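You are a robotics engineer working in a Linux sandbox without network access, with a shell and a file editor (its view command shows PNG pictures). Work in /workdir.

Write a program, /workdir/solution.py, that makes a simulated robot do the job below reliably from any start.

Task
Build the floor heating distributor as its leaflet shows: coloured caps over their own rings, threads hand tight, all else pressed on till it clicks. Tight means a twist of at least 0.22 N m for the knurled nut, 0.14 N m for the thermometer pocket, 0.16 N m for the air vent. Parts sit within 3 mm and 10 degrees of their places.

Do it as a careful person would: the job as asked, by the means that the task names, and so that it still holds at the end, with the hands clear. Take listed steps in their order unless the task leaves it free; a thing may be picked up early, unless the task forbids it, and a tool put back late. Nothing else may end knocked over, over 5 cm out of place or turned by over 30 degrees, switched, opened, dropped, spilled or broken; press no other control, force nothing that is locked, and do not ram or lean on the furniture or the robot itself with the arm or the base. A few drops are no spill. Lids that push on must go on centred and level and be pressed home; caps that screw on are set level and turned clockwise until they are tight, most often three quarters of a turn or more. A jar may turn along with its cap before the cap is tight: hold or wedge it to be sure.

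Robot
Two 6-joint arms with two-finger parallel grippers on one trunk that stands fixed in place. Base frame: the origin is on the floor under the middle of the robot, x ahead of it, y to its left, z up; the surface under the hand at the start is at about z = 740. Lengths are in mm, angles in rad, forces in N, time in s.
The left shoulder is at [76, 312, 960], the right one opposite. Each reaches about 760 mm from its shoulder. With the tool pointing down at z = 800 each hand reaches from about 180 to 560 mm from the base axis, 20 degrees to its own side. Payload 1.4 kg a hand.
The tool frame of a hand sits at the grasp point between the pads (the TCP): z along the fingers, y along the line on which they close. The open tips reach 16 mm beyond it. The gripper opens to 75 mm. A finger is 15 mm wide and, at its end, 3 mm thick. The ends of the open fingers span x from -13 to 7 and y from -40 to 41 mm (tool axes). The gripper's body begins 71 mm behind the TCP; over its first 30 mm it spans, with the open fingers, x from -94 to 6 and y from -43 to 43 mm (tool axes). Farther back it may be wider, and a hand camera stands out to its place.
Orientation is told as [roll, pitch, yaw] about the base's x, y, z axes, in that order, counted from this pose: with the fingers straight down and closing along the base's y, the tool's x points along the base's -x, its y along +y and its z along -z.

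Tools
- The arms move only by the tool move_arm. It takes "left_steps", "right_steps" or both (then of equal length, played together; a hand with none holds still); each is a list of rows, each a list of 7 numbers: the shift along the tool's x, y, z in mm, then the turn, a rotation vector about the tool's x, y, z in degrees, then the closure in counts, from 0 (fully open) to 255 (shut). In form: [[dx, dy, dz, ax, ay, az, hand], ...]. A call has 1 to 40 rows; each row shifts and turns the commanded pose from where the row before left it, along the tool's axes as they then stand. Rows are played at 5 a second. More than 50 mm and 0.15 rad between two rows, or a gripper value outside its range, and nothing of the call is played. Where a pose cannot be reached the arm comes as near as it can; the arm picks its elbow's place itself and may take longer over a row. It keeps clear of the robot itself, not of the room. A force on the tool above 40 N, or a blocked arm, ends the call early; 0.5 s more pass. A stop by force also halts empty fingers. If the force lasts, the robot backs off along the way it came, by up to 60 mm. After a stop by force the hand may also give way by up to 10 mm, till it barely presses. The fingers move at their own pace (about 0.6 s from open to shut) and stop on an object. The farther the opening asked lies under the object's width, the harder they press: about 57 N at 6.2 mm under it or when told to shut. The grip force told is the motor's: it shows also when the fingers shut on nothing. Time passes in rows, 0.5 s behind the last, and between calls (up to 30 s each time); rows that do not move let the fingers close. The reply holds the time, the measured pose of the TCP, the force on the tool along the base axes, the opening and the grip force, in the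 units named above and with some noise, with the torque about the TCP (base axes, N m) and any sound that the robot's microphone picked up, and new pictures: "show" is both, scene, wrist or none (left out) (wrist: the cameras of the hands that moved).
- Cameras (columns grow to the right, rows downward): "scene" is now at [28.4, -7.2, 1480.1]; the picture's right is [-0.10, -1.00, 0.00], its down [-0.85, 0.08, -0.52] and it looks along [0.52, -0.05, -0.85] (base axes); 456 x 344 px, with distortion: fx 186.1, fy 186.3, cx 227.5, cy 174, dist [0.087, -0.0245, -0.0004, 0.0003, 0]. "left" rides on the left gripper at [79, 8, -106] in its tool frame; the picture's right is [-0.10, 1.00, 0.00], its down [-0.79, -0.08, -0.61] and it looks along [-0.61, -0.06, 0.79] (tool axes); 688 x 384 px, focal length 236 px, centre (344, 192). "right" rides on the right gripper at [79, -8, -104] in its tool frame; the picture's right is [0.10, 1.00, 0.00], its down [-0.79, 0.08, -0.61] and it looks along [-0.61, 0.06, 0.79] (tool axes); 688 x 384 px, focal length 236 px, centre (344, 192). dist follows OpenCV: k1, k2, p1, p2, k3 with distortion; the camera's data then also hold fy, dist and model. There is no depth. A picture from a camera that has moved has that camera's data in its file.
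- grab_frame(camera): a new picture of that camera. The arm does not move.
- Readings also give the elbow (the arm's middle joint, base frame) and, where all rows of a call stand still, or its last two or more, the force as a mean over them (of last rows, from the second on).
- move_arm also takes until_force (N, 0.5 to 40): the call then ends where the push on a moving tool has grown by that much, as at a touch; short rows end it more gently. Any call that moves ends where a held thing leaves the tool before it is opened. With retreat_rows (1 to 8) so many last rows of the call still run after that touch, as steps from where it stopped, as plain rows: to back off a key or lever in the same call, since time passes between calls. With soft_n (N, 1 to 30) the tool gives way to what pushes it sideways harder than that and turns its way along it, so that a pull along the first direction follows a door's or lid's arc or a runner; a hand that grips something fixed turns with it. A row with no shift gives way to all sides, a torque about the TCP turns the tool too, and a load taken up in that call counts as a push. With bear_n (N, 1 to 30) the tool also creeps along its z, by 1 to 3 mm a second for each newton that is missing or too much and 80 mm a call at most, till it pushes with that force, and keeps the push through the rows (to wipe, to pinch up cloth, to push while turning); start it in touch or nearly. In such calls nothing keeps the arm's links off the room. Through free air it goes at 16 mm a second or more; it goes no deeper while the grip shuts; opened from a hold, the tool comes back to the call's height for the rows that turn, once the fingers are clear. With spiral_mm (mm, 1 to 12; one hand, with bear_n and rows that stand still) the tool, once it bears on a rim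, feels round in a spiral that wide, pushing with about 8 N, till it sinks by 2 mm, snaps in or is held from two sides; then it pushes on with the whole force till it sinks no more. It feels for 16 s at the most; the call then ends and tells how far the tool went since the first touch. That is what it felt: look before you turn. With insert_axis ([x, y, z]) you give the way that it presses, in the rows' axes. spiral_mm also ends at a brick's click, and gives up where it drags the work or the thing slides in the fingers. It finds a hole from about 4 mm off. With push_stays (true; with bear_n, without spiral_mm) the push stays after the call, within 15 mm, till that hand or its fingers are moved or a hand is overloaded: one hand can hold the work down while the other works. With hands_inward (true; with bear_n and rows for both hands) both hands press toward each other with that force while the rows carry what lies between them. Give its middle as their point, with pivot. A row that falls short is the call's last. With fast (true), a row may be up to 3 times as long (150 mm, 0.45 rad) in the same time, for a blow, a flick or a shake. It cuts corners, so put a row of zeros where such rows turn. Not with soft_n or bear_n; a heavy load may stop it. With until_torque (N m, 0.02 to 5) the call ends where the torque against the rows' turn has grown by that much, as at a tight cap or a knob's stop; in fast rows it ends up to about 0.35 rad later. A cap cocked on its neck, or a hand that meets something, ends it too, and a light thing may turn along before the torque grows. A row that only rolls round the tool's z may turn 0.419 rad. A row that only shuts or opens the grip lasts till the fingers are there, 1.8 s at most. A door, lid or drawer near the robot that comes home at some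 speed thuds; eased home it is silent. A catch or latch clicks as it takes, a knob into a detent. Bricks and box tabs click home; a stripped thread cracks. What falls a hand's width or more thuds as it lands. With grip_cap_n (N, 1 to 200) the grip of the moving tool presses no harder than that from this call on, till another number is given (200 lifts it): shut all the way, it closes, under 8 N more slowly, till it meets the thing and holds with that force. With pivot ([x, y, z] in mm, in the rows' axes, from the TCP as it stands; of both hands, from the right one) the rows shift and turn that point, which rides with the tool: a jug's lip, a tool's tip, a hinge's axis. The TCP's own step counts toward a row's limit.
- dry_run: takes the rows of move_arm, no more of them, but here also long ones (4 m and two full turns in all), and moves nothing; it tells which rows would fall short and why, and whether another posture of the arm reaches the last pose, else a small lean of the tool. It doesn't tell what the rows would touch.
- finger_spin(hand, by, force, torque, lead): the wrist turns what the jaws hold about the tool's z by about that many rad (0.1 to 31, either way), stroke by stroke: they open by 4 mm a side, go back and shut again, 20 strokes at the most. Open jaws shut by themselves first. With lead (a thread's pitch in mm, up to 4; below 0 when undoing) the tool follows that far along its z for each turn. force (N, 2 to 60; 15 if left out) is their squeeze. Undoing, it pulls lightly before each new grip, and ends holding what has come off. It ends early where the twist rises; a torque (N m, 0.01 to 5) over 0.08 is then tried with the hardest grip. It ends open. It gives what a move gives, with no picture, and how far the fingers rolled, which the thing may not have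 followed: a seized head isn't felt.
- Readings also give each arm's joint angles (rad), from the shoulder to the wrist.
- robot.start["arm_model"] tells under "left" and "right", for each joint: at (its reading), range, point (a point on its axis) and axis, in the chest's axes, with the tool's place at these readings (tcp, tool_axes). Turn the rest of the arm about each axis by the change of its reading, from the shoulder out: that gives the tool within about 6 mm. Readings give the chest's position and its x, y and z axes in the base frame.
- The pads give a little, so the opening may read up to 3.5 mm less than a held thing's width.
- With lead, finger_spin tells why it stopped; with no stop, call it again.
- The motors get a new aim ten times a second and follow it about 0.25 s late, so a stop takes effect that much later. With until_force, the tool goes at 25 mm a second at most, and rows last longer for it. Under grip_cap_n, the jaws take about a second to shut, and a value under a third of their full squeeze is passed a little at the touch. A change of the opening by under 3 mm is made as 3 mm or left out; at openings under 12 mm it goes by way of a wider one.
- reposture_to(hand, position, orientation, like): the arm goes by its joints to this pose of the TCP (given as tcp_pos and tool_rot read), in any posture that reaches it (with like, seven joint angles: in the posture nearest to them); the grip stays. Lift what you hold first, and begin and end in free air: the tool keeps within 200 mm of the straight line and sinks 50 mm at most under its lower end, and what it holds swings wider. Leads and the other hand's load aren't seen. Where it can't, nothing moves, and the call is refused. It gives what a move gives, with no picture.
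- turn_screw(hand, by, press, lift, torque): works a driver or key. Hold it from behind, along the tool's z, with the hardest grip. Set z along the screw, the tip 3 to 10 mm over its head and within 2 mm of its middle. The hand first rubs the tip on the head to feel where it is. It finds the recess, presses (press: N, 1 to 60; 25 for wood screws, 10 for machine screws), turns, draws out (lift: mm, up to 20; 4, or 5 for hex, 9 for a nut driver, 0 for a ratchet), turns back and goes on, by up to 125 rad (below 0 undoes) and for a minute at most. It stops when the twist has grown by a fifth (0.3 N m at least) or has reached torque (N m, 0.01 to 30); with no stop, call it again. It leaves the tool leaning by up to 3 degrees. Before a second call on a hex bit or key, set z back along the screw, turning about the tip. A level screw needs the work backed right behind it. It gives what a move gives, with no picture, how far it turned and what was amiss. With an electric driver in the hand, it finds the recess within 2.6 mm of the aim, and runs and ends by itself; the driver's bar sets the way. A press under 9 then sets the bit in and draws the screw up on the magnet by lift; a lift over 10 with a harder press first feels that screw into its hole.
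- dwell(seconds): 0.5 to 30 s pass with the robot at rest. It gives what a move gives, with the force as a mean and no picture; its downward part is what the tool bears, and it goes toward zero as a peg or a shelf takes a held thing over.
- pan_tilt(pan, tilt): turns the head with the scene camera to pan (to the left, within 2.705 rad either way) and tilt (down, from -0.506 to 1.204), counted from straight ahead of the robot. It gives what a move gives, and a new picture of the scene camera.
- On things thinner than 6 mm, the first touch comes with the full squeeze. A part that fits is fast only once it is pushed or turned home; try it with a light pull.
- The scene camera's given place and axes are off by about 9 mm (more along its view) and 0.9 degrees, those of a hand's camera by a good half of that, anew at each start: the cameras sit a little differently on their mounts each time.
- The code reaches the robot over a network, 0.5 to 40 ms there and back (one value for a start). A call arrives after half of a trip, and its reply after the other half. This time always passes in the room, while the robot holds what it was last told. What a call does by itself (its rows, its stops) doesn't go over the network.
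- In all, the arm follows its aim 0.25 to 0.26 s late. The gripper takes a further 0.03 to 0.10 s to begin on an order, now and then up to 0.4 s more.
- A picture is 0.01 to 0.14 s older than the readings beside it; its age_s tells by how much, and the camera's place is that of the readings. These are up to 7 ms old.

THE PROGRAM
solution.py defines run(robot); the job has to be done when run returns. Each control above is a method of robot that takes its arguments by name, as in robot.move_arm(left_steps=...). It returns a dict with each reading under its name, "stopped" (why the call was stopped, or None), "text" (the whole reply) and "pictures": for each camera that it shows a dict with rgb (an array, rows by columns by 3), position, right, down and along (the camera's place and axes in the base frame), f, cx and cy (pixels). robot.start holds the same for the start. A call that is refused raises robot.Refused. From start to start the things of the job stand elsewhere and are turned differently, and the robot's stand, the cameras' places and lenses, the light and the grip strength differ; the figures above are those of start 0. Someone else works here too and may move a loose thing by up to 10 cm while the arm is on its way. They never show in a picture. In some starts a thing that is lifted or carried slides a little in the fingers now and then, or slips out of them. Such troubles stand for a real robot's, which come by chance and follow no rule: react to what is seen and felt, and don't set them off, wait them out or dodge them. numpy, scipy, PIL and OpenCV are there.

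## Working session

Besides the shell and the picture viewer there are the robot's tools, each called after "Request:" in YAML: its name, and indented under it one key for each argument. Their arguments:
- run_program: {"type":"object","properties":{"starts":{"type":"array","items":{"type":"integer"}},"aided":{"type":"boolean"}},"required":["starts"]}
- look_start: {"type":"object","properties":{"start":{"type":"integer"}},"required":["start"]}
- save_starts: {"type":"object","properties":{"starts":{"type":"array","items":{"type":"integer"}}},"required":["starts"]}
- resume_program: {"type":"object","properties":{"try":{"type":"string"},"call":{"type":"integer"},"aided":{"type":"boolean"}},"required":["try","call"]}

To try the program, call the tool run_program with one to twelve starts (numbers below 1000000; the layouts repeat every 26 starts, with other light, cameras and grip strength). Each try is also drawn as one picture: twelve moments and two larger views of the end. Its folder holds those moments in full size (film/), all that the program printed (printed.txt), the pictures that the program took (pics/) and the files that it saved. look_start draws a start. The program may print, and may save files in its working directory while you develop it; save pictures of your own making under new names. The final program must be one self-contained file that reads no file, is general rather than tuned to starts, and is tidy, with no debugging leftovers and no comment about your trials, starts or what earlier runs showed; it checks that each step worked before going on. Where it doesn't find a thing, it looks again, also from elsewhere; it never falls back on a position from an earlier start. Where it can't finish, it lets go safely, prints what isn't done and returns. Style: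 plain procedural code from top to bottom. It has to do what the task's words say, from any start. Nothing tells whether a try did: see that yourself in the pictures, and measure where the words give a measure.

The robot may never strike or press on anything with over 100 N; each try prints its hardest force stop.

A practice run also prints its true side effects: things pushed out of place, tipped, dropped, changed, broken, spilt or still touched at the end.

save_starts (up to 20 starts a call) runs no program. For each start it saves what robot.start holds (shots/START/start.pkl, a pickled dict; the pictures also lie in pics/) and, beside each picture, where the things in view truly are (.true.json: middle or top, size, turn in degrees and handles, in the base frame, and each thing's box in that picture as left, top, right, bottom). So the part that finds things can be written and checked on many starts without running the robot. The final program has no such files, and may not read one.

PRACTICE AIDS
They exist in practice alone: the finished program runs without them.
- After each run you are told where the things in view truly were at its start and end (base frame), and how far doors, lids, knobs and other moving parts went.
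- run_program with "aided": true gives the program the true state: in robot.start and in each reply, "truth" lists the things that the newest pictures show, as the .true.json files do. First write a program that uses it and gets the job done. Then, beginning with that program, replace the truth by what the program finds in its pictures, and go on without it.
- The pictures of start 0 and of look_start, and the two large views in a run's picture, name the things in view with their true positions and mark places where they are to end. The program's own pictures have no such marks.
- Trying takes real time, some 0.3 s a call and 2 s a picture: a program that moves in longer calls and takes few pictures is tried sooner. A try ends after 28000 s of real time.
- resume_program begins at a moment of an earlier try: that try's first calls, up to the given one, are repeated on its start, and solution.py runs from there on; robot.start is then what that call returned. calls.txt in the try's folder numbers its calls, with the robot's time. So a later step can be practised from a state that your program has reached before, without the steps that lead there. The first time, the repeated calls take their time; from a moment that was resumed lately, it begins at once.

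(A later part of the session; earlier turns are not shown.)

```bash
cd /workdir; cat src/j_run* src/g_move* src/h_survey*
```

```text
# ---------------------------------------------------------------------------------------- the job

DIRECT = 1.6  # the cost up to which a part is brought to its seat without a thought of setting it down on the way


def best_plan(job, seat):
    """The plan for the loose part that is brought to the seat most easily, or for one that is in its way."""
    plans = [new_plan(job, part, seat) for part in job.parts if part.kind is seat.kind and part.pose is not None and not part.seat]
    if not plans:
        raise Trouble('the part is not found')
    costs = [choose_grasp(job, plan).cost for plan in plans]
    if min(costs) > DIRECT:
        for plan in plans:
            add_detours(job, plan)
        costs = [choose_grasp(job, plan).cost for plan in plans]
    if min(costs) < np.inf:
        return plans[np.argmin(costs)]
    places = np.array([seat.pose[:3, 3]] + [plan.part.pose[:3, 3] for plan in plans])
    others = [(length(part.pose[:3, 3] - places).min(), part) for part in job.parts if part.pose is not None and not part.seat]
    for distance, other in sorted(others, key=lambda item: item[0]):
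        if distance < 160 and other.kind is not seat.kind and other.cleared < 2:
            plan = new_plan(job, other, next(own for own in job.seats if own.kind is other.kind and not own.done))
            add_detours(job, plan)
            if choose_grasp(job, plan).cost < np.inf:
                other.cleared += 1
                return plan
    for plan in plans:
        lose(job, plan.part, plan.part.pose[:3, 3])
    raise Trouble('the part cannot be taken')


def advance(job, seat):
    """Does the next thing that the seat needs."""
    holder = next((arm for arm in job.arms if arm.part), None)
    if holder:
        holder.makeshift |= job.plan.seat is not seat
        deliver(job, holder, job.plan)
    elif job.lost_at is not None:
        place, job.lost_at = job.lost_at, None
        search(job, place)
    elif seat.part:
        (screw_in if seat.twist else press_again)(job, seat)
    else:
        job.plan = best_plan(job, seat)
        take(job, job.plan)


def recover(job):
    """After a trouble: notes a part that has left the fingers, lets go of one that is in its seat, and lifts the hands."""
    for arm in job.arms:
        if arm.part and arm.width < 0.5 * arm.span:
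            lose(job, arm.part, tool_pose(arm)[:3, 3])
        if not arm.parked:
            try:
                if arm.part and not arm.part.seat:
                    rise(job, arm)
                else:
                    let_go(job, arm, arm.part and arm.part.seat.pose)
            except Trouble as trouble:
                print(f'While lifting the {arm.name} hand: {trouble}.')


def fill(job, seat):
    """Works on the seat till it is done; tells whether that came about."""
    job.searches, job.clicked = 0, False
    for _ in range(30):
        try:
            advance(job, seat)
        except Trouble as trouble:
            print(f'{seat.kind.name}: {trouble}.')
            dbg(job, 'trouble', text=str(trouble))  #DBG
            recover(job)
            if job.lost_at is None and any(part.kind is seat.kind for part in missing(job)):
                job.lost_at = seat.pose[:3, 3] - 150 * EX
        if seat.done:
            seat.part.pose = seat.pose
            dbg(job, 'done', kind=seat.kind.name)  #DBG
        if seat.done or job.searches >= 3:
            break
    return seat.done


def clear_hands(job):
    """Sets down what a hand still holds and parks both arms."""
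    for arm in job.arms * 3:
        try:
            if arm.part:
                arm.makeshift = True
                deliver(job, arm, job.plan)
            if not arm.part:
                park(job, arm)
        except Trouble:
            recover(job)


def new_job(robot):
    seats = leaflet()
    parts = [Record(kind=seat.kind, pose=None, arm=None, seat=None, known=False, failed=[], cleared=0) for seat in seats]
    job = Record(robot=robot, arms=[new_arm('left', 1), new_arm('right', -1)], seats=seats, parts=parts, plan=None,
                 lost_at=None, searches=0, empty_spots=[], clicked=False, grey=np.zeros(3))
    take_readings(job, robot.start)
    for arm in job.arms:
        arm.command = arm.read
    return job


def run(robot):
    job = new_job(robot)
    try:
        views = get_to_know(job)
        dbg(job, 'found', parts=[(part.kind.name, part.pose, getattr(part, 'mark', 0)) for part in job.parts], arms=[vars(arm) for arm in job.arms])  #DBG
        search(job, np.array([-200.0, 0, 10]), views)
        del views
        for seat in job.seats:
            if not fill(job, seat):
                break
    except Trouble as trouble:
        print(f'Stopped: {trouble}.')
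    clear_hands(job)
    left = [seat.kind.name for seat in job.seats if not seat.done]
    print('Not done: ' + ', '.join(left) + '.' if left else 'The distributor is built.')


# ----------------------------------------------------------------------------------- getting about

HOVER = 40
PARK = (250, 480, 980, 0, 0)
MIDWAY = (360, 260, 980, 0, 20)


def posture(arm, x, y, z, heading, tilt):
    """Joint angles for a pose that is told in the robot's base frame, for the left arm and in degrees."""
    return joints_for(arm.side, leaning((x, y * arm.side, z), heading * arm.side * DEG, tilt * DEG))[0]


def lifted(arm, T, level):
    """The pose over this one at the level, drawn back toward the shoulder as far as the reach demands."""
    back = np.r_[unit((shoulder_of(arm) - T[:3, 3])[:2]), 0]
    poses = np.array([shifted(T, max(level - T[2, 3], 0) * (EZ + slope * back)) for slope in (0, 0.15, 0.3, 0.5, -0.3, 0.8)])
    return poses[np.argmax(leeway(arm, poses) > -0.02)]


def route(arm, heights, start, goal, opening):
    """Joint angles along a free way up, across and down, with the change of the jaws' opening; None if there is none."""
    points, widths = HAND, (arm.width, max(arm.width, opening or 0), opening or arm.width)
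    if arm.part:
        points = np.vstack([HAND, np.pad(carry(arm.hold, arm.part.kind.corners), ((0, 0), (0, 2)))]).astype(np.float32)
    far = length((goal - start)[:2, 3]) > 60
    for level in (0, 80, 110, 140, 170, 200, 240):
        up, over = lifted(arm, start, level), lifted(arm, goal, level)
        ends = [motor_joints(arm, T)[0] for T in (up, over)]
        legs = [straight(up, start, 6), [up, *(true_pose(arm, q) for q in swing(arm, *ends, 10))], straight(over, goal, 6)]
        rising, across, sinking = (headroom(heights, np.array(leg), width, width, points) for leg, width in zip(legs, widths))
        lowest = headroom(np.zeros((1, *MAP_SIZE), np.float32), np.array(legs[1]), widths[1], widths[1], points)[0].min()
        if (across[1].min() > (18 if far else 8) and (lowest > 72 or not far)
                and all(leg[0].min() > min(leg[0][-1], 4) - 0.5 for leg in (rising, sinking))
                and leeway(arm, np.array(legs[1])).min() > min(leeway(arm, np.array([start, goal])).min(), 0) - 0.03):
            return [*(line(arm, start, up, 22) if level > start[2, 3] else []), *([opening] if opening else []),
                    *swing(arm, *ends, 35), *(line(arm, over, goal, 18) if level > goal[2, 3] else [])]
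    return None


def travel(job, arm, goal, opening=None):
    """Brings the tool to the goal, over all that stands on the table."""
    arm.local, arm.parked = np.eye(4), False
    heights, start = height_map(job), true_pose(arm, aim_of(arm))
    ways = [route(arm, heights, start, goal, opening)]
    if ways[0] is None:
        midway = true_pose(arm, posture(arm, *MIDWAY))
        ways = [route(arm, heights, start, midway, None), route(arm, heights, midway, goal, opening)]
    if any(way is None for way in ways):
        raise Trouble('there is no free way')
    play(job, arm, sum(ways, []), rest=2)
    miss = change(arm.command, arm.read)
    astray = length(miss[:3]) > 6 or length(miss[3:]) > 0.04
    dbg(job, 'travel', arm=arm.name, goal=goal, miss=miss, rows=len(sum(ways, [])), legs=len(ways))  #DBG
    arm.command = arm.command @ nudge(miss * (1 if astray else 0.25))
    if astray:
        glide(job, arm, goal)


def park(job, arm):
    if not arm.parked:
        travel(job, arm, true_pose(arm, posture(arm, *PARK)), None if arm.part else OPEN)
        arm.parked = True


def reach(job, arm, goal, opening=None):
    """Travels to the goal once the other arm is out of the way."""
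    park(job, job.arms[arm is job.arms[0]])
    travel(job, arm, goal, opening)


def held_up(arm, goal):
    return tool_pose(arm)[2, 3] > goal[2, 3] + 2 and arm.force[2] > 8


def steer(job, arm, goal, rises, point=(0, 0, 0)):
    """Comes down over the goal in steps; tells the pose to command for the tool's point to get there though the arm trails."""
    aim = goal
    for rise in rises:
        glide(job, arm, raised(aim, rise), pace=8)
        if held_up(arm, raised(goal, rise)):
            break
        aim = shifted(aim, 0.6 * (carry(raised(goal, rise), point) - carry(tool_pose(arm), point)))
    return aim


def rise(job, arm, by=HOVER, pace=12):
    """Lifts the tool straight up, as far as the arm can."""
    start = true_pose(arm, aim_of(arm))
    heights = [height for height in np.linspace(by, 0, 9) if room(arm, raised(start, height)) > -0.02]
    glide(job, arm, raised(start, max(heights, default=0)), pace)


# --------------------------------------------------------------------------------- looking around

# Views in the robot's base frame, for the left arm: x, y, z, heading and tilt in degrees.
SURVEY = ((450, 140, 1000, -22, 25), (450, 60, 940, -35, 15), (330, 70, 980, -15, 0), (330, 260, 980, 0, 0),
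          (330, 450, 980, 10, 0), (450, 450, 980, 5, 22), (480, 300, 970, -5, 22))
# Views close to the distributor, in its frame: x, y, z, heading beyond the straight one, tilt and roll.
CLOSE_VIEWS = ((-130, 150, 200, -30, 42, 0), (-90, 100, 150, 0, 52, 0), (-150, 60, 170, 32, 45, 0), (-170, 120, 190, 0, 30, 25))
# From where a place is searched: heading beyond the straight one, and how steeply the camera looks down.
SEARCH_VIEWS = ((0, 70), (40, 55), (-40, 55), (0, 88), (0, 45), (25, 35), (-25, 35), (0, 25))


def survey(job, arm):
    """Looks over this arm's half of the table and at the distributor, which also calibrates the arm."""
    shots = []
    for place in SURVEY:
        sweep(job, arm, posture(arm, *place))
        shots.append(shoot(job, arm))
    if not arm.sightings:
        fit_mount(arm, [shot[0] for shot in shots])
    views = [hand_view(arm, *shot) for shot in shots]
    for k in (0, 1, 6, 5, 2, 3, 4):
        locate_camera(job, arm, views[k])
        views[k].slopes = None
    for x, y, z, heading, tilt, roll in CLOSE_VIEWS if arm.agreed >= 3 else ():
        place = np.array([x, y * arm.side, z], float)
        poses = [leaning(at, heading_to(arm, at) + heading * arm.side * DEG, tilt * DEG) @ frame(turn=roll * DEG * EZ)
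                 for at in place - np.outer(np.arange(0, 200, 15), np.r_[unit(place[:2] - shoulder_of(arm)[:2]), 0])]
        for T in [T for T in poses if room(arm, T) > 0.08][:1]:
            sweep(job, arm, motor_joints(arm, T)[0])
            views.append(look(job, arm))
    arm.local = np.eye(4)
    views = [place_view(job, arm, view) for view in views]
    park(job, arm)
    return views


def get_to_know(job):
    """Finds the distributor, calibrates both arms on it and finds the loose parts."""
    picture, views = job.reply['pictures']['scene'], []
    for arm in job.arms:
        sweep(job, arm, posture(arm, *PARK))
        arm.parked = True
    for arm in job.arms:
        for _ in range(3):
            arm.stand, arm.errors, arm.sightings, arm.agreed = find_stand(picture), np.zeros(24), [], 0
            seen = survey(job, arm)
            dbg(job, 'survey', arm=arm.name, agreed=arm.agreed, fits=[round(float(getattr(v, 'fit', 0)), 2) for v in seen])  #DBG
            if arm.agreed >= 5:
                break
            picture = job.robot.grab_frame(camera='scene')['pictures']['scene']
        else:
            raise Trouble('the distributor is not found')
        views += seen
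    find_parts(job, views)
    return views


def inspect(job, place, count):
    """Views of the place from several sides."""
    heights, offers = np.maximum(height_map(job), 66), []
    for arm in job.arms:
        poses = []
        for heading, steepness in SEARCH_VIEWS:
            T = leaning((0, 0, 0), heading_to(arm, place) + heading * DEG, (64 - steepness) * DEG)
            T = shifted(T, place - carry(T @ arm.mount, (0, -55, 255)))
            T = raised(T, max(0, 20 - headroom(heights, T[None], OPEN, OPEN)[1][0]))
            poses += [T] if leeway(arm, T[None])[0] > 0.03 else []
        offers.append((-min(len(poses), count), length(place - shoulder_of(arm)), arm, poses[:count]))
    *_, arm, poses = min(offers, key=lambda offer: offer[:2])
    views = []
    for T in poses:
        reach(job, arm, T, OPEN)
        views.append(look(job, arm))
    return views


def search(job, last, views=()):
    """Looks for the parts whose places are not known: around where one was last, then all over the table."""
    grid = [np.array([x, y, 10.0]) for x in (-300, -110) for y in range(-475, 500, 190)]
    views = list(views)
    for n, place in enumerate([last, *sorted(grid, key=lambda place: length(place - last))]):
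        if not missing(job):
            return
        new = inspect(job, place, 2 if n else 3)
        views += new
        if new:
            find_in_seats(job, new)
            find_parts(job, new, LIKELY + (0.15 if n else 0.08))
        dbg(job, 'search', place=place, views=len(new), missing=[part.kind.name for part in missing(job)])  #DBG
    job.searches += 1
    if missing(job) and views:  # one part may have been taken for another
        for part in job.parts:
            part.pose = part.pose if part.seat or part.known else None
        find_parts(job, views)


def seen_at(job, views, kind, pose, spread, but=None):
    """The match and the pose of a part that is about in this pose."""
    place = middle(kind, pose)
    pieces = patches_at(job, best_views(views, place) or views, place, kind.reach + 15, kind.stuff, but)
    pose = refine(pieces, kind, pose, spread)
    return match(pieces, kind, pose), pose


def find_in_seats(job, views):
    """Looks whether the part that is due has fallen onto its seat."""
    seat = next(seat for seat in job.seats if not seat.done)
    for part in [part for part in missing(job) if part.kind is seat.kind and seat.part is None][:1]:
        low = seat.pose[2, 3] + seat.loose
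        mark, pose = max((seen_at(job, views, part.kind, raised(seat.pose, z - seat.pose[2, 3]), (1, 1, 3, 0.05, 0.05, 0.05))
                          for z in np.linspace(low, seat.mouth, 4)), key=lambda fit: fit[0])
        if mark > LIKELY + 0.15:
            part.pose = pose
            if pose[2, 3] < low + 2:
                part.seat, seat.part = seat, part


def lose(job, part, place):
    """Notes that the part is not where it was thought to be."""
    if part.arm:
        part.arm.part = None
    if part.seat:
        part.seat.part, part.seat.done = None, False
    part.pose, part.arm, part.seat, part.known = None, None, None, False
    job.lost_at, job.clicked = np.r_[place[:2], 10], False


def not_there(job, part):
    job.empty_spots.append(middle(part.kind, part.pose))
    lose(job, part, job.empty_spots[-1])
    return Trouble('the part is not where it was')


def see_again(job, arm, part):
    """Looks at a lying part from near and corrects its pose, and from more sides where it is in doubt which end is up."""
    kind, view, place = part.kind, look(job, arm), middle(part.kind, part.pose)
    mark, pose = seen_at(job, [view], kind, part.pose, (2, 2, 0.6, 0.01, 0.01, 0.15), part)
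    sunk = pose[2, 3] - part.pose[2, 3]
    own = mark  #DBG
    doubt = 0.12 if part.known else 0.02 if angle(view.camera[:3, 3] - place, EZ) < 68 * DEG else 0.08
    for other_mark, other, _ in identify(job, [view], [kind], place, part, doubt):
        if other_mark > mark + 0.06:
            mark, pose, sunk = other_mark, other, 0
    dbg(job, 'see_again', kind=kind.name, own=own, mark=mark, was=part.pose, pose=pose, sunk=sunk)  #DBG
    if kind.height < 24 and mark > LIKELY - 0.07 and (turned_over(pose, part.pose) or kind.stuff == 'black' and not part.known):
        for mark, pose, _ in identify(job, inspect(job, place, 3), [kind], place, part, 0.04 * part.known):
            sunk = 0
        dbg(job, 'see_again', kind=kind.name, own=-1.0, mark=mark, was=part.pose, pose=pose, sunk=sunk)  #DBG
        part.known = True
    if mark < LIKELY - 0.07:
        raise not_there(job, part)
    part.pose = raised(pose, -sunk)
    arm.local = arm.local @ frame(-sunk * tool_pose(arm)[2, :3])


def apart(kind, A, B):
    """By how many mm and rad two poses of a part differ, its own turn aside."""
    return length(middle(kind, A) - middle(kind, B)), angle(A[:3, 2], B[:3, 2])


def see_hold(job, arm, view, spins=(0,)):
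    """Corrects how the part sits in the fingers; tells whether it has slid.

    The picture tells little along the line of sight, so there the part stays where it was grasped, unless it has sagged."""
    kind, before = arm.part.kind, arm.hold
    own = Record(**{**vars(view), 'camera': camera_mount(arm), 'masked': np.zeros_like(view.masked)})
    pieces = [patch(own, middle(kind, before), kind.reach + 25, kind.stuff)]
    pieces[0].others = [(solid(gripper(arm.width + 1.2)), inverse(own.camera))]
    sight, down = (spin(np.arctan2(way[0], way[2]) * EY) for way in (middle(kind, before) - own.camera[:3, 3], -tool_pose(arm)[2]))
    twist = 0.05 if kind.name == 'handle' else 0.015
    starts = [(arm.grasped @ frame(turn=a * DEG * EZ), False) for a in spins] + [(T, True) for T in arm.sagged]
    fits = [(refine(pieces, kind, T, (1.5, 0.6, 0.5, twist, 0.015, twist), sight), T, sagged) for T, sagged in starts]
    mark, arm.hold, start, sagged = max(((match(pieces, kind, fit[0]) - 0.03 * fit[2], *fit) for fit in fits), key=lambda fit: fit[0])
    arm.grasped = arm.grasped if sagged else start
    starts = [turned(shifted(arm.hold, down @ (x, 0, z)), PADS[0][0], turn * EY)
              for x, z, turn in product((0, -5, 5), (0, -4, 5, 10), (0, -0.25, 0.25))]
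    starts.sort(key=lambda T: -match(pieces, kind, T))
    fits = [refine(pieces, kind, T, (1.5, 0.8, 4, 0.04, 0.15, 0.04), down) for T in [arm.hold, before, *starts[:2]]]
    doubts = [0.04 + min(np.dot(apart(kind, T, arm.hold), (0.015, 0.6)), 0.16) for T in fits]
    loose_mark, loose = max(((match(pieces, kind, T) - doubt, T) for T, doubt in zip(fits, doubts)), key=lambda fit: fit[0])
    if loose_mark > max(mark, LIKELY - 0.1):
        arm.hold, arm.sagged = loose, [loose]
    shift, turn = apart(kind, arm.hold, before)
    slid = shift > 3 or turn > 6 * DEG
    dbg(job, 'see_hold', kind=kind.name, mark=mark, loose=loose_mark, before=before, hold=arm.hold, slid=slid, pose=held_pose(arm))  #DBG
    return slid
```

```bash
cd /workdir; cat src/e_find* src/f_plan*
```

```text
# --------------------------------------------------------------------------------- finding the parts

# Hue and its tolerance in degrees, and the least saturation, from logarithms of the colours' ratios.
TINTS = {'red': (8, 18, 0.3), 'orange': (48, 15, 0.34), 'brass': (73, 14, 0.27), 'yellow': (82, 11, 0.5),
         'green': (135, 24, 0.22), 'blue': (235, 25, 0.22)}
BOARD_TINT = np.float32([-0.1, 0, -0.03])
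SURE, LIKELY = 0.72, 0.42  # how well a part has to match the pictures


def log_colours(rgb):
    return np.log(cv2.GaussianBlur(rgb.astype(np.float32), (0, 0), 0.6) + 8)


def grey_of(view, earlier):
    """The colour that a grey as bright as the board has in this view."""
    points = np.mgrid[-150:150:20, -410:470:20, 1:2].reshape(3, -1).T.astype(float)
    points = points[in_sight(view, carry(inverse(view.camera), points))]
    points = points[~hidden(FIXTURE, points, view.camera[:3, 3])]
    colours = log_colours(view.rgb)
    if len(points) < 50:
        return earlier - earlier[1] + np.median(colours[~view.masked][:, 1])
    return np.median(sample(colours, project(view, carry(inverse(view.camera), points)))[0], 0) - BOARD_TINT


def tints(view, stuffs):
    """How much each pixel looks like each stuff."""
    def ramp(x, width):
        return np.clip(0.5 + x / width, 0, 1)

    r, g, b = cv2.split(log_colours(view.rgb) - view.grey)
    saturation, hue = cv2.cartToPolar(r - g, g - b, angleInDegrees=True)
    maps = {stuff: ramp(spread - abs((hue - own + 180) % 360 - 180), 8) * ramp(saturation - least, 0.12)
            for stuff, (own, spread, least) in TINTS.items() if stuff in stuffs}
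    if 'orange' in stuffs:  # in the shade it is more saturated than wood, in glare it turns yellow
        glaring = (view.rgb[..., 0] > 249) * ramp(30 - abs(hue - 66), 8) * ramp(saturation - 0.36, 0.12)
        maps['orange'] = np.maximum(maps['orange'] * ramp(saturation + 0.4 * r - 0.3, 0.12), glaring)
    maps['steel'] = ramp(0.075 - saturation, 0.06) * ramp(g + 1.1, 0.4)
    maps['black'] = ramp(-g - 0.65, 0.6) * ramp(0.2 - saturation, 0.1)
    return maps


def patch(view, point, radius, stuff, coarsest=0.0):
    """The piece of a view around a point, with pixels at least so many mm wide there."""
    ahead = carry(inverse(view.camera), point)
    per_mm = view.focal[0] / max(ahead[2], 60)
    half = radius * per_mm * length(ahead) / max(ahead[2], 60) + 8
    size = np.array(view.masked.shape[::-1])
    (u0, v0), (u1, v1) = (np.clip(project(view, ahead) + sign * half, 16 * (sign > 0), size - 16 * (sign < 0)).astype(int)
                          for sign in (-1, 1))
    full = np.array([u1 - u0, v1 - v0])
    size = np.ceil(full / max(1, coarsest * per_mm)).astype(int)
    rgb, masked = (cv2.resize(image[v0:v1, u0:u1], size, interpolation=cv2.INTER_AREA)
                   for image in (view.rgb, view.masked * np.uint8(255)))
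    piece = Record(rgb=rgb, masked=masked > 0, focal=view.focal * size / full, dist=None, slopes=slopes_of(rgb),
                   centre=(view.centre - (u0, v0) + 0.5) * size / full - 0.5, camera=view.camera, grey=view.grey)
    piece.tint, piece.others, piece.light = tints(piece, [stuff])[stuff], [], log_colours(rgb).max(2)
    return piece


def best_views(views, point, count=3):
    """The views that show the point best: from near, with little in the way."""
    around = point + 12 * np.array([EX, -EX, EY, -EY, EZ])
    ranked = []
    for view in views:
        shown = in_sight(view, carry(inverse(view.camera), around)) & ~hidden(FIXTURE, around, view.camera[:3, 3])
        if shown.sum() >= 3:
            ranked.append((length(view.camera[:3, 3] - point) * (6 - shown.sum()) ** 0.7, len(ranked), view))
    return [view for *_, view in sorted(ranked)[:count]]


def patches_at(job, views, point, radius, stuff, but=None):
    """Pieces of the views around a point, each with the things that may hide what lies there."""
    things = [(FIXTURE, frame(-1.5 * EZ))] + [(part.kind.shape, part.pose) for part in job.parts
                                       if part.pose is not None and part is not but and length(part.pose[:3, 3] - point) < 200]
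    pieces = [patch(view, point, radius, stuff) for view in views]
    for piece in pieces:
        piece.others = [(shape, inverse(piece.camera) @ pose) for shape, pose in things]
    return pieces


def bores_shown(piece, kind, T):
    """How well the bores that face the camera show as dark holes: from -1 to 1, and 0 if none faces it."""
    for stuff, low, high in kind.shape.pieces:
        low, high = carry(T, low), carry(T, high)
        centre = high.mean(0)
        if stuff == 'bore' and angle(high[0] - low[0], -centre) < 72 * DEG and in_sight(piece, centre[None])[0]:
            if not any(hidden(other, carry(inverse(at), [centre]), inverse(at)[:3, 3], -0.3)[0] for other, at in piece.others):
                hole, rim = (np.median(sample(piece.light, project(piece, high + step * unit(high - centre))))
                             for step in (-2.2, 2.2))
                return np.clip(5 * (rim - hole - (0.55 if kind.stuff == 'black' else 0.2)), -1, 1)
    return 0


def part_outline(piece, T, kind, spacing):
    """The part's outline, whose rim is what lies against the background; black stuff shows no other edges."""
    o = outline(piece, T, kind.shape, piece.others, spacing)
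    beyond = 2000 * np.c_[(o.uv + o.normal - piece.centre) / piece.focal, np.ones(len(o.uv))]
    rim = o.rim & ~hidden(kind.shape, carry(inverse(T), beyond), inverse(T)[:3, 3], 0)
    k = rim | (o.stuff != 'black')
    return Record(points=o.points[k], uv=o.uv[k], normal=o.normal[k], rim=rim[k], own=(rim & (o.stuff == kind.stuff))[k], shown=o.shown)


def match(pieces, kind, pose):
    """How well the part in this pose explains the edges and colours."""
    marks, weights, bores, shown = [], [], [], 0
    for piece in pieces:
        T = inverse(piece.camera) @ pose
        o = part_outline(piece, T, kind, 1.5)
        if o.own.sum() >= 12:
            offset, strength = crossings(piece, o.uv, o.normal, 2.5)
            edges = np.average((strength * np.exp(-0.5 * (offset / 1.1) ** 2)).max(1), weights=0.3 + o.rim)
            inside, outside = (sample(piece.tint, o.uv[o.own] + step * o.normal[o.own]).mean() for step in (-2, 2.5))
            marks.append(edges + 0.4 * (inside - outside))
            weights.append(o.own.sum())
            bores.append(bores_shown(piece, kind, T))
            shown += o.shown
    if not marks:
        return 0.0
    return (np.average(marks, weights=weights) + 0.14 * sum(bores) / max(np.count_nonzero(bores), 1)) * min(1, shown / 0.45)


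def refine(pieces, kind, pose, spread, axes=np.eye(3)):
    """The pose drawn onto the edges; spread tells how far it may shift along these axes and turn about them."""
    at = frame(middle(kind, pose), axes)
    edges = partial(part_outline, kind=kind, spacing=1.8)
    sights = [(piece, inverse(piece.camera) @ at, inverse(at) @ pose, edges) for piece in pieces]
    return at @ nudge(settle(sights, spread, (2.5, 1.5, 1, 0.8))[0]) @ inverse(at) @ pose


def fit_part(pieces, kind, pose):
    """The match and pose of a part near this pose: as it rests there, or leaning if that is clearly better."""
    flat = refine(pieces, kind, pose, (5, 5, 0.3, 0.01, 0.01, 0.2))
    leant = refine(pieces, kind, flat, (3, 3, 2, 0.15, 0.15, 0.15))
    marks, lean = [match(pieces, kind, T) for T in (flat, leant)], angle(flat[:3, 2], leant[:3, 2])
    gaps = [(corners[:, 2] - ground(corners)).min() for corners in (carry(T, kind.corners) for T in (flat, leant))]
    gain = marks[1] - marks[0] - 0.03 - 0.1 * lean - 0.04 * max(gaps[1] - max(gaps[0], 0) - 1.5, 0)
    return (marks[0] + gain, leant) if gain > 0 and lean > 5 * DEG else (marks[0], flat)


def rest_poses(kind, place):
    """The poses in which a part of this kind may lie about the place."""
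    poses = []
    for tilt in kind.rests:
        period = 360 if 0 < tilt < 180 else {'pocket': 60, 'handle': 180}.get(kind.name, 1)
        poses += [resting(kind, place, yaw * DEG, tilt * DEG) for yaw in range(0, period, 15)]
    if kind.height < 25:
        for yaw in np.arange(4) * np.pi / 2:
            away = 22 * np.array([np.cos(yaw), np.sin(yaw)])
            if ground(place[:2] - away) > ground(place[:2] + away):
                poses += [resting(kind, place, yaw, tilt * DEG) for tilt in (24, 204)]
    if kind.name in HOLDERS:
        poses += [frame((*hole, 2.5)) for name in HOLDERS for hole in holes(name) if length(hole - place[:2]) < 25]
    return poses


def turned_over(pose, other):
    return angle(pose[:3, 2], other[:3, 2]) > 0.7


def identify(job, views, kinds, place, but=None, doubt=0):
    """For each of the kinds, the best match and pose of such a part near the place.

    The part named as but hides nothing, and a pose that is turned over from its own loses doubt of its match."""
    views = best_views(views, place)
    if not views:
        return []
    radius = max(kind.reach for kind in kinds) + 22
    shifts = np.mgrid[-14:15:2, -14:15:2, 0:1].reshape(3, -1).T
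    coarse = [patch(view, place, radius, kinds[0].stuff, 1.2) for view in views]
    for piece in coarse:
        piece.edges = edge_maps(piece)
        ahead = carry(inverse(piece.camera), place + np.vstack([np.zeros(3), shifts]))
        piece.shifts = project(piece, ahead[1:]) - project(piece, ahead[0])
    fine, found = patches_at(job, views, place, radius, kinds[0].stuff, but), []
    for kind in kinds:
        tried = []
        for pose in rest_poses(kind, place):
            score = np.zeros(len(shifts))
            for piece in coarse:
                o = part_outline(piece, inverse(piece.camera) @ pose, kind, 3)
                if o.own.sum() >= 5:
                    uv = o.uv + piece.shifts[:, None]
                    u, v = np.clip(uv.round().astype(int), 0, np.array(piece.masked.shape[::-1]) - 1).T
                    inside, outside = (sample(piece.tint, uv[:, o.own] + step * o.normal[o.own]).mean(1)
                                       for step in (-2, 2.5))
                    score += 2 * piece.edges[directions(o.normal)[:, None], v, u].mean(0) + 0.5 * (inside - outside)
            tried.append((score.max() / len(coarse), shifted(pose, shifts[score.argmax()])))
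        tried.sort(key=lambda item: -item[0])
        picks = []
        for score, pose in tried:
            if len(picks) < 3 and score > max(0.12, 0.7 * tried[0][0]) and all(
                    angle(pose[:3, 2], other[:3, 2]) > 0.3 or kind.name == 'handle' for other in picks):
                picks.append(pose)
        fits = [(mark - (doubt and doubt * turned_over(pose, but.pose)), pose, kind)
                for mark, pose in (fit_part(fine, kind, pose) for pose in picks)
                if not hidden(FIXTURE, carry(pose, [0.8 * kind.height * EZ]), 2000 * EZ)[0]]
        found += sorted(fits, key=lambda fit: fit[0] + 0.05 * (kind.height < 24 and fit[1][2, 2] > 0.8))[-1:]
    return found


def coloured_spots(job, views, stuffs):
    """For each stuff, the places on the bench over which the views agree that there is some of it, the surest first."""
    x, y = np.mgrid[BENCH[0]:BENCH[1]:4, BENCH[2]:BENCH[3]:4]
    points = np.stack([x, y, x * 0], -1)
    floor = np.where((abs(x) < 20) & (abs(y) < 185), BAR_TOP, ground(points))
    layers = np.vstack([points + (floor + height)[..., None] * EZ for height in (12, 40)[:1 + ('steel' in stuffs)]])
    votes, voters = {stuff: 0 for stuff in stuffs}, 0
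    known = distributor() + [piece for piece in board() if piece[0] == 'bore']
    known += [piece for part in job.parts if part.pose is not None for piece in moved(part.kind.shape.pieces, part.pose)]
    for view in views:
        to_camera = inverse(view.camera)
        free = (~view.masked & ~cover(view, known, to_camera, 2)).astype(np.float32)
        ahead = carry(to_camera, layers).astype(np.float32)
        uv, maps = project(view, ahead), tints(view, stuffs)
        weight = np.clip(sample(free, uv), 0, 1) * (ahead[..., 2] > 40) * (300 / (length(ahead) + 100)) ** 2
        weight *= 0.15 if view.grey[1] > np.log(235) else 1  # glare
        voters = voters + weight
        for stuff in stuffs:
            votes[stuff] = votes[stuff] + weight * sample(maps[stuff], uv)
    spots = {}
    for stuff in stuffs:
        share = cv2.GaussianBlur(votes[stuff] / (voters + 0.08), (0, 0), {'black': 1, 'orange': 2.8}.get(stuff, 1.5))
        share = (share * ((layers[..., 0] < 20) | (abs(layers[..., 1]) > 230)))[:len(layers if stuff == 'steel' else x)]
        peaks = np.argwhere((share == cv2.dilate(share, np.ones((9, 9), np.uint8))) & (share > 0.15))
        spots[stuff] = [layers[i, j] + 5 * EZ for i, j in sorted(peaks, key=lambda ij: -share[tuple(ij)])[:20]]
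    return spots


def overlapping(kind, pose, other):
    """Whether a part in this pose would lie where the other one is."""
    axes = [carry(T, np.outer(np.linspace(0.15, 0.85, 5) * k.height, EZ)) for k, T in ((kind, pose), (other.kind, other.pose))]
    return length(axes[0][:, None] - axes[1]).min() < 12


def take_found(job, found, least):
    """Gives the best of the found poses to parts whose places are not known."""
    for mark, pose, kind in sorted(found, key=lambda item: -item[0]):
        part = next((part for part in missing(job) if part.kind is kind), None)
        if part and mark > least and not any(other.pose is not None and overlapping(kind, pose, other) for other in job.parts):
            part.pose = pose
            part.mark = mark  #DBG


def missing(job):
    return [part for part in job.parts if part.pose is None and part.arm is None]


def find_parts(job, views, least=LIKELY):
    """Looks in the views for all parts whose places are not known: by their colours, a nut also by its dark hole."""
    for cues in ({stuff: stuff for stuff in (*TINTS, 'steel')}, {'steel': 'black'}, {'black': 'black'}):
        cues = {stuff: cue for stuff, cue in cues.items() if any(part.kind.stuff == stuff for part in missing(job))}
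        spots, found = coloured_spots(job, views, list(cues.values())) if cues else {}, []
        for stuff, cue in cues.items():
            for place in spots[cue]:
                kinds = {part.kind.name: part.kind for part in missing(job) if part.kind.stuff == stuff}
                if kinds and not any(part.pose is not None and length((middle(part.kind, part.pose) - place)[:2])
                                     < 0.7 * part.kind.reach for part in job.parts):
                    doubt = 0.06 * sum(length((place - spot)[:2]) < 25 for spot in job.empty_spots)
                    found += [(mark - doubt, *rest) for mark, *rest in identify(job, views, list(kinds.values()), place)]
                    take_found(job, found, SURE)
        take_found(job, found, least)
        job.found = getattr(job, 'found', []) + found  #DBG


# ------------------------------------------------------------------------- where the hand has room
< truncated lines 268-278 >
..., 16), (-94, -7, -4))):
            for side in (1, -1):
                points += [(x, 0, z, side / 2, 0), (x, side * thick, z, 0, side / 2)]
                points += [(x, side * thick / 2, z, side / 4, side / 4)] if thick > 7 else []
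    profile = [(x, -69) for x in np.linspace(-96, 9, 8)] + [(-96, -54), *product((-96, 9), (-86, -103))]
    points += [(x, y, z, 0, 0) for x, z in profile for y in np.linspace(-52, 52, 9)]
    points += [(x, y, z, 0, 0) for x, z in ((-85, -135), (-85, -175), (30, -104), (50, -102)) for y in (-24, -8, 8, 24)]
    camera = frame((79.3, 0, -106.3), -37.7 * DEG * EY)
    return np.array(points + [(*carry(camera, (x, y, z)), 0, 0) for x in (-15, 0, 15) for z in (-18, 7)
                              for y in (-24, -8, 8, 24)], np.float32)


HAND = hand_points()


def height_map(job, but=()):
    """How high things stand on the table: grown by a little, and by a good margin."""
    pieces = FIXTURE.pieces + block('leaflet', 160, 300, -900, 900, 0, 400) + block('cloth', -420, 160, 630, 900, 0, 115)
    for part in job.parts:
        if part.pose is not None and not any(part is other for other in but):
            pieces = pieces + moved(part.kind.shape.pieces, part.pose)
    heights = np.full(MAP_SIZE, TABLE, np.float32)
    for corners in sorted((np.vstack(piece[1:]) for piece in pieces), key=lambda corners: corners[:, 2].max()):
        cells = ((corners[:, 1::-1] - MAP_CORNER[::-1]) / CELL * 8).round().astype(np.int32)
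        cv2.fillConvexPoly(heights, cv2.convexHull(cells), float(corners[:, 2].max()), shift=3)
    return np.stack([cv2.dilate(heights, cv2.getStructuringElement(cv2.MORPH_ELLIPSE, (size, size))) for size in (3, 9)])


def headroom(heights, tools, width, opening, points=HAND):
    """For each pose of the tool, how far the hand stays above each of the two height maps."""
    jaw = tools[:, :3, 1:2]
    axes = np.concatenate([tools[:, :3, :3], jaw * np.reshape(width, (-1, 1, 1)), jaw * np.reshape(opening, (-1, 1, 1))], 2)
    places = (axes.reshape(-1, 5).astype(np.float32) @ points.T).reshape(len(tools), 3, len(points))
    places += tools[:, :3, 3:].astype(np.float32)
    i, j = (np.clip((places[:, k] - np.float32(MAP_CORNER[k] - CELL / 2)) / CELL, 0, MAP_SIZE[k] - 1).astype(np.int32)
            for k in (0, 1))
    cells = i * MAP_SIZE[1] + j
    return [(places[:, 2] - layer.take(cells)).min(1) for layer in heights]


def leeway(arm, tools):
    """For each pose of the tool, how far the arm stays from its joints' ends and, at 200 mm a rad, from the trunk."""
    tools = inverse(foot(arm)) @ tools
    q, bend = joints_for(arm.side, tools)
    read = q - arm.errors[:6]
    left = np.minimum(np.minimum(q, read) - JOINT_LOW, JOINT_HIGH - np.maximum(q, read)).min(1) - 0.04
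    left = np.minimum(left, (bend - max(arm.errors[2], 0) - 0.32) / 2)
    skin = np.array([(*WRIST, 1), (79, 8 * arm.side, -106, 1), (-44, 0, -100, 1), (0, 0, 0, 1)])
    heading, pitch = -arm.side * q[:, 0], q[:, 1:4].sum(1)
    x, y, z = (tools[:, :3] @ skin.T).transpose(1, 2, 0)
    last = (np.sin(pitch) * np.cos(heading), np.sin(pitch) * np.sin(heading), np.cos(pitch))
    x, y, z = (np.vstack([c, c[0] - 74 * along]) for c, along in zip((x, y, z), last))
    box = np.hypot(np.maximum(x - 187, 0), np.maximum(z - 866, 0))
    post = np.hypot(np.maximum(np.hypot(x - 60, y - 300 * arm.side) - 83, 0), np.maximum(z - 958, 0))
    apart = np.minimum(box, post) - np.array([[20], [16], [62], [30], [45]]) - 12
    return np.minimum(left, apart.min(0) / 200)


def awkwardness(arm, heights, tools, width, opening, lift):
    """A cost for coming down to each pose of the tool from so much higher; infinite where that can't be done."""
    width, opening = np.broadcast_to(width, len(tools)), np.broadcast_to(opening, len(tools))
    left = leeway(arm, tools)
    ok = np.flatnonzero(left > 0)
    left[ok] = np.minimum(left[ok], leeway(arm, frame(lift * EZ) @ tools[ok]))
    ok, cost = np.flatnonzero(left > 0), np.full(len(tools), np.inf)
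    for batch in np.split(ok, np.arange(1500, len(ok), 1500)):
        near, wide = headroom(heights, tools[batch], width[batch], opening[batch])
        cost[batch] = np.where(near > 1.5, 0.12 * np.maximum(5 - near, 0) + 0.35 * (wide < 1), np.inf)
    return cost + 1.5 * np.maximum(0.2 - left, 0) + 1.2 * abs(tools[:, 2, 1]) + 0.15 * (1 + tools[:, 2, 2])


# ------------------------------------------------------------------------ how parts can be held

# Where the jaws may take a part: a point, the axis of the part along which they close, width, opening and a cost.
ROUND_GRIPS = {
    'insert': [(38, EY, 13.2, 32, 0), (12, EY, 14.6, 34, 0.2), (30, EZ, 60, 73, 0.5)],
    'nut': [(11.5, EY, 34, 47, 0), (7, EY, 34, 47, 0.05)],
    **{colour: [(12.5, EY, 36, 49, 0), (9, EY, 36, 49, 0.05)] for colour in COLOURS},
    'pocket': [(35, EY, 24, 38, 0), (38.5, EY, 24, 38, 0.1), (15, EY, 11.2, 36, 0.3), (21, EZ, 42, 55, 0.3)],
    'dial': [(37.5, EY, 41.4, 54, 0), (18, EY, 5.4, 52, 0.3)],
    'vent': [(37, EY, 31.6, 45, 0), (33, EZ, 66, 75, 0.6)],
    'tip': [(10.5, EY, 16.6, 30, 0), (8, EY, 16.6, 30, 0.02), (5.5, EY, 16.6, 30, 0.1)]}
GRIPS = {name: [(height * EZ, *rest) for height, *rest in grips] for name, grips in ROUND_GRIPS.items()}
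GRIPS['handle'] = [(14 * EZ, EY, 59.4, 73, 0), (9 * EZ, EX, 17.6, 31, 0.1), ((0, 22, 13.9), EZ, 20.2, 36, 0.3),
                   ((0, 26, 13.9), EZ, 20.2, 36, 0.4)]
PADS = (((-1, 0, 9), 0), ((-1, 0, 12), 0.15))  # points of the pads in the tool's axes, with a cost
# In tight places: shifts of the hand along the tool's x and z, and by how much less the jaws open.
SQUEEZES = [(x, z, less) for x in (-4.5, 0, 3) for z in (0, -2.5) for less in (0, 5)]
PITCHES = sorted({*range(0, 360, 6), *range(51, 360, 90)})
# The tilts in which a part may be set down, with a cost for those in which it may roll or topple.
PLACINGS = {'insert': {0: 0.1, 81: 0.4}, 'pocket': {75: 0.05, 90: 0, 180: 0.1}, 'dial': {60: 0.2, 90: 0.4, 180: 0},
            'vent': {90: 0.2}, 'handle': {0: 0, 90: 0}, **{name: {0: 0, 90: 0.7, 180: 0} for name in ('nut', 'tip', *COLOURS)}}
TIPPING = 0.02  # the cost of each degree by which a part tips into its rest


def inside(shape, points, margin):
    return any(((points @ planes[:, :3].T - planes[:, 3]).max(1) < margin).any() for planes in shape.planes)


def holds_of(kind):
    """All ways to hold the kind of part: the tool's pose in the part's axes, width, opening and cost."""
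    if kind.holds is None:
        rows, inner = [], HAND[HAND[:, 3] ** 2 == 0.25]
        for n, ((point, jaw, width, opening, cost), (pad, extra)) in enumerate(product(GRIPS[kind.name], PADS)):
            for sign, pitch in product((1, -1) if jaw[2] else (1,), [0] if jaw[2] and kind.name != 'handle' else PITCHES):
                tool = frame(point, sign * np.cross(EY, jaw) * np.pi / 2) @ leaning((0, 0, 0), 0, pitch * DEG) @ frame(-np.array(pad))
                if not inside(kind.shape, carry(tool, inner[:, :3] + inner[:, 3:4] * (width + 5) * EY), 1.2):
                    rows.append((tool, width, opening, cost + extra, n))
        kind.holds = Record(**dict(zip(('tool', 'width', 'opening', 'cost', 'grip'), map(np.array, zip(*rows)))))
    return kind.holds


def spins_of(kind, step):
    """The turns about its own axis that leave a part as it is."""
    return np.array([frame(turn=a * DEG * EZ) for a in range(0, 360, 180 if kind.name == 'handle' else step)])


def pairings(poses, spins, tools, slant):
    """Those poses of a part, spins and holds that bring the fingers down on it with the jaws about level."""
    spun = poses[:, None] @ spins
    down, jaw = (spun[:, :, 2, :3] @ tools[:, :3, k].T for k in (2, 1))
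    i, j, k = np.nonzero((down < -0.42) & (abs(jaw) < slant))
    return i, k, spun[i, j] @ tools[k]


def seatings(arm, heights, seat, tools, width, opening):
    """The ways to bring a part that is held in one of these ways to its seat: hold, tool's pose and cost."""
    _, k, poses = pairings(raised(seat.pose, seat.loose * (seat.twist > 0))[None], spins_of(seat.kind, 5), tools, 0.2)
    k, poses = k[poses[:, 2, 0] < 0], poses[poses[:, 2, 0] < 0]
    cost = awkwardness(arm, heights, poses, np.take(width, k), np.take(opening, k), seat.clear + 5 - seat.pose[2, 3] - seat.loose)
    away = unit(seat.pose[:2, 3] - shoulder_of(arm)[:2])
    return k, poses, cost + 0.6 * abs(poses[:, :2, 1] @ away) + 0.8 * seat.clicks * (1 + poses[:, 2, 2])


def free_spots(kind, heights):
    """Places on the board and the table where the part has room to lie."""
    flat = ((heights[0] <= 0) & (heights[1] == cv2.erode(heights[0], np.ones((5, 5))))).astype(np.uint8)
    x, y = (np.indices(MAP_SIZE).T * CELL + MAP_CORNER).T
    space = cv2.distanceTransform(flat, cv2.DIST_L2, 3) * CELL * ((x > BENCH[0] + 65) & (x < -60) & (abs(y) < 520))
    spots = []
    while space.max() > 0.8 * kind.reach and len(spots) < 70:
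        at = np.unravel_index(np.minimum(space, 90).argmax(), MAP_SIZE)
        spots.append((x[at], y[at], heights[0][at], space[at]))
        cv2.circle(space, at[::-1], int(52 / CELL), 0, -1)
    return np.array(spots).reshape(-1, 4)


def rests_of(kind):
    """The poses in which the part may be set down on a floor at the origin, and their costs."""
    rests = [(resting(kind, (100, 0), yaw * DEG, tilt * DEG), cost) for tilt, cost in PLACINGS[kind.name].items()
             for yaw in range(0, 360 if tilt % 180 else 180 if kind.name == 'handle' else 1, 15)]
    return np.array([shifted(pose, -100 * EX) for pose, _ in rests]), np.array([cost for _, cost in rests])


def slants_of(kind):
    """By how many degrees the part may be off its rest when it is let go."""
    return (0, -6, 6, -12, 12) if kind.height <= 24 else (0,)


def new_plan(job, part, seat, but=()):
    """What it costs to get the part to its seat, from each way in which each arm can hold it."""
    plan = Record(part=part, seat=seat, heights=height_map(job, (part, *but)), spots=None)
    holds = holds_of(part.kind)
    plan.held = np.full((2, len(holds.cost)), np.inf)
    for arm, costs in zip(job.arms, plan.held):
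        k, _, cost = seatings(arm, plan.heights, seat, holds.tool, holds.width, holds.opening)
        np.minimum.at(costs, k, cost)
    return plan


def add_detours(job, plan):
    """Extends the plan by setting the part down and taking it anew, as often as that helps."""
    kind, holds = plan.part.kind, holds_of(plan.part.kind)
    plan.spots, (plan.rests, extra) = free_spots(kind, plan.heights), rests_of(kind)
    i, k, tools = pairings(plan.rests, spins_of(kind, 15), holds.tool, 0.2)
    clear = headroom(np.zeros((1, *MAP_SIZE), np.float32), tools, holds.width[k], holds.opening[k], HAND[::3])[0] > -5
    i, k, tools, links = i[clear], k[clear], tools[clear], [np.zeros((3, 0))]
    for n, spot in enumerate(plan.spots):
        for a, arm in enumerate(job.arms):
            if length(spot[:2] - shoulder_of(arm)[:2]) < 620:
                cost = awkwardness(arm, plan.heights, frame(spot[:3]) @ tools, holds.width[k], holds.opening[k], 40)
                links.append(np.array([n * len(extra) + i, a * len(holds.cost) + k, cost])[:, cost < np.inf])
    rest, hold, cost = np.hstack(links)
    rest, hold = rest.astype(int), hold.astype(int)
    setting = (1 + extra + 0.008 * np.maximum(70 - plan.spots[:, 3:], 0)).ravel()
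    slant = 16.2 * np.array([unlike(holds.tool, tool) for tool in holds.tool])
    tipping = np.where((holds.grip[:, None] == holds.grip) & (slant < max(slants_of(kind)) + 1), TIPPING * slant, np.inf)
    for _ in range(6):
        lying, placing = np.full(len(setting), np.inf), np.full(plan.held.size, np.inf)
        np.minimum.at(lying, rest, setting[rest] + cost + (holds.cost + plan.held).ravel()[hold])
        np.minimum.at(placing, hold, cost + lying[rest])
        plan.held = np.minimum(plan.held, (placing.reshape(2, 1, -1) + tipping).min(2))
    plan.lying = lying.reshape(-1, len(extra))


def unlike(poses, pose):
    """How differently the poses are turned than this one, in units of about 16 degrees."""
    return length((poses - pose)[:, :3, :3].reshape(-1, 9)) / 0.4


def choose_grasp(job, plan, near=None):
    """The best way to take the part from where it lies; one close to the grasp named as near is preferred."""
    holds, best = holds_of(plan.part.kind), Record(cost=np.inf, awkward=np.inf)
    _, k, tools = pairings(plan.part.pose[None], spins_of(plan.part.kind, 5), holds.tool, 0.55)
    for (x, z, less), (arm, held) in product([(0, 0, 0), *SQUEEZES], zip(job.arms, plan.held)):
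        makeshift = bool(x or z or less)
        if makeshift and (plan.spots is None or best.awkward < 0.9 and not best.makeshift):
            break
        ok = held[k] < np.inf
        j, poses = k[ok], tools[ok] @ frame((x, 0, z))
        awkward = awkwardness(arm, plan.heights, poses, holds.width[j], holds.opening[j] - less, 40)
        cost = awkward + holds.cost[j] + held[j] + 0.5 * makeshift + 0.03 * (abs(x) + less - 2 * z)
        cost += 0.15 * abs(poses[:, :2, 1] @ unit(plan.part.pose[:2, 3] - shoulder_of(arm)[:2]))
        for failed in plan.part.failed:
            cost += 0.7 * np.exp(-unlike(poses, failed))
        if near:
            cost += 0.3 * np.minimum(unlike(poses, near.tool) + (arm is not near.arm), 1)
        if len(cost) and cost.min() < best.cost:
            n = cost.argmin()
            best = Record(cost=cost[n], awkward=awkward[n], makeshift=makeshift, arm=arm, tool=poses[n],
                          width=holds.width[j[n]], opening=holds.opening[j[n]] - less)
    return best


def choose_seating(arm, plan):
    """The cost and the part's pose at the seat, for the part as the arm now holds it."""
    _, tools, cost = seatings(arm, plan.heights, plan.seat, inverse(arm.hold)[None], [arm.span], [arm.opening])
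    return (cost.min(), tools[cost.argmin()] @ arm.hold) if len(cost) else (np.inf, None)


def choose_place(arm, plan):
    """Where to set down the part as the arm now holds it: the cost, the tool's pose and the pose in which it then rests."""
    kind, best, here = plan.part.kind, (np.inf, None, None), tool_pose(arm)
    for slant in slants_of(kind):
        hold = turned(arm.hold, PADS[0][0], slant * DEG * EY)
        i, _, tools = pairings(plan.rests, spins_of(kind, 5), inverse(hold)[None], 0.5)
        rests = tools @ hold
        tools[:, 2, 3] -= ((tools @ arm.hold)[:, 2] @ np.c_[kind.corners, np.ones(len(kind.corners))].T).min(1)
        for spot, lying in zip(plan.spots, np.minimum(plan.lying, 50)):
            cost = lying[i] + TIPPING * abs(slant) + length(spot[:2] - here[:2, 3]) / 3000
            ok = np.flatnonzero(cost < best[0])
            cost = cost[ok] + awkwardness(arm, plan.heights, frame(spot[:3]) @ tools[ok], arm.span, arm.opening, 40)
            if len(ok) and cost.min() < best[0]:
                n = ok[cost.argmin()]
                best = cost.min(), shifted(tools[n], spot[:3]), shifted(rests[n], spot[:3])
    return best
```

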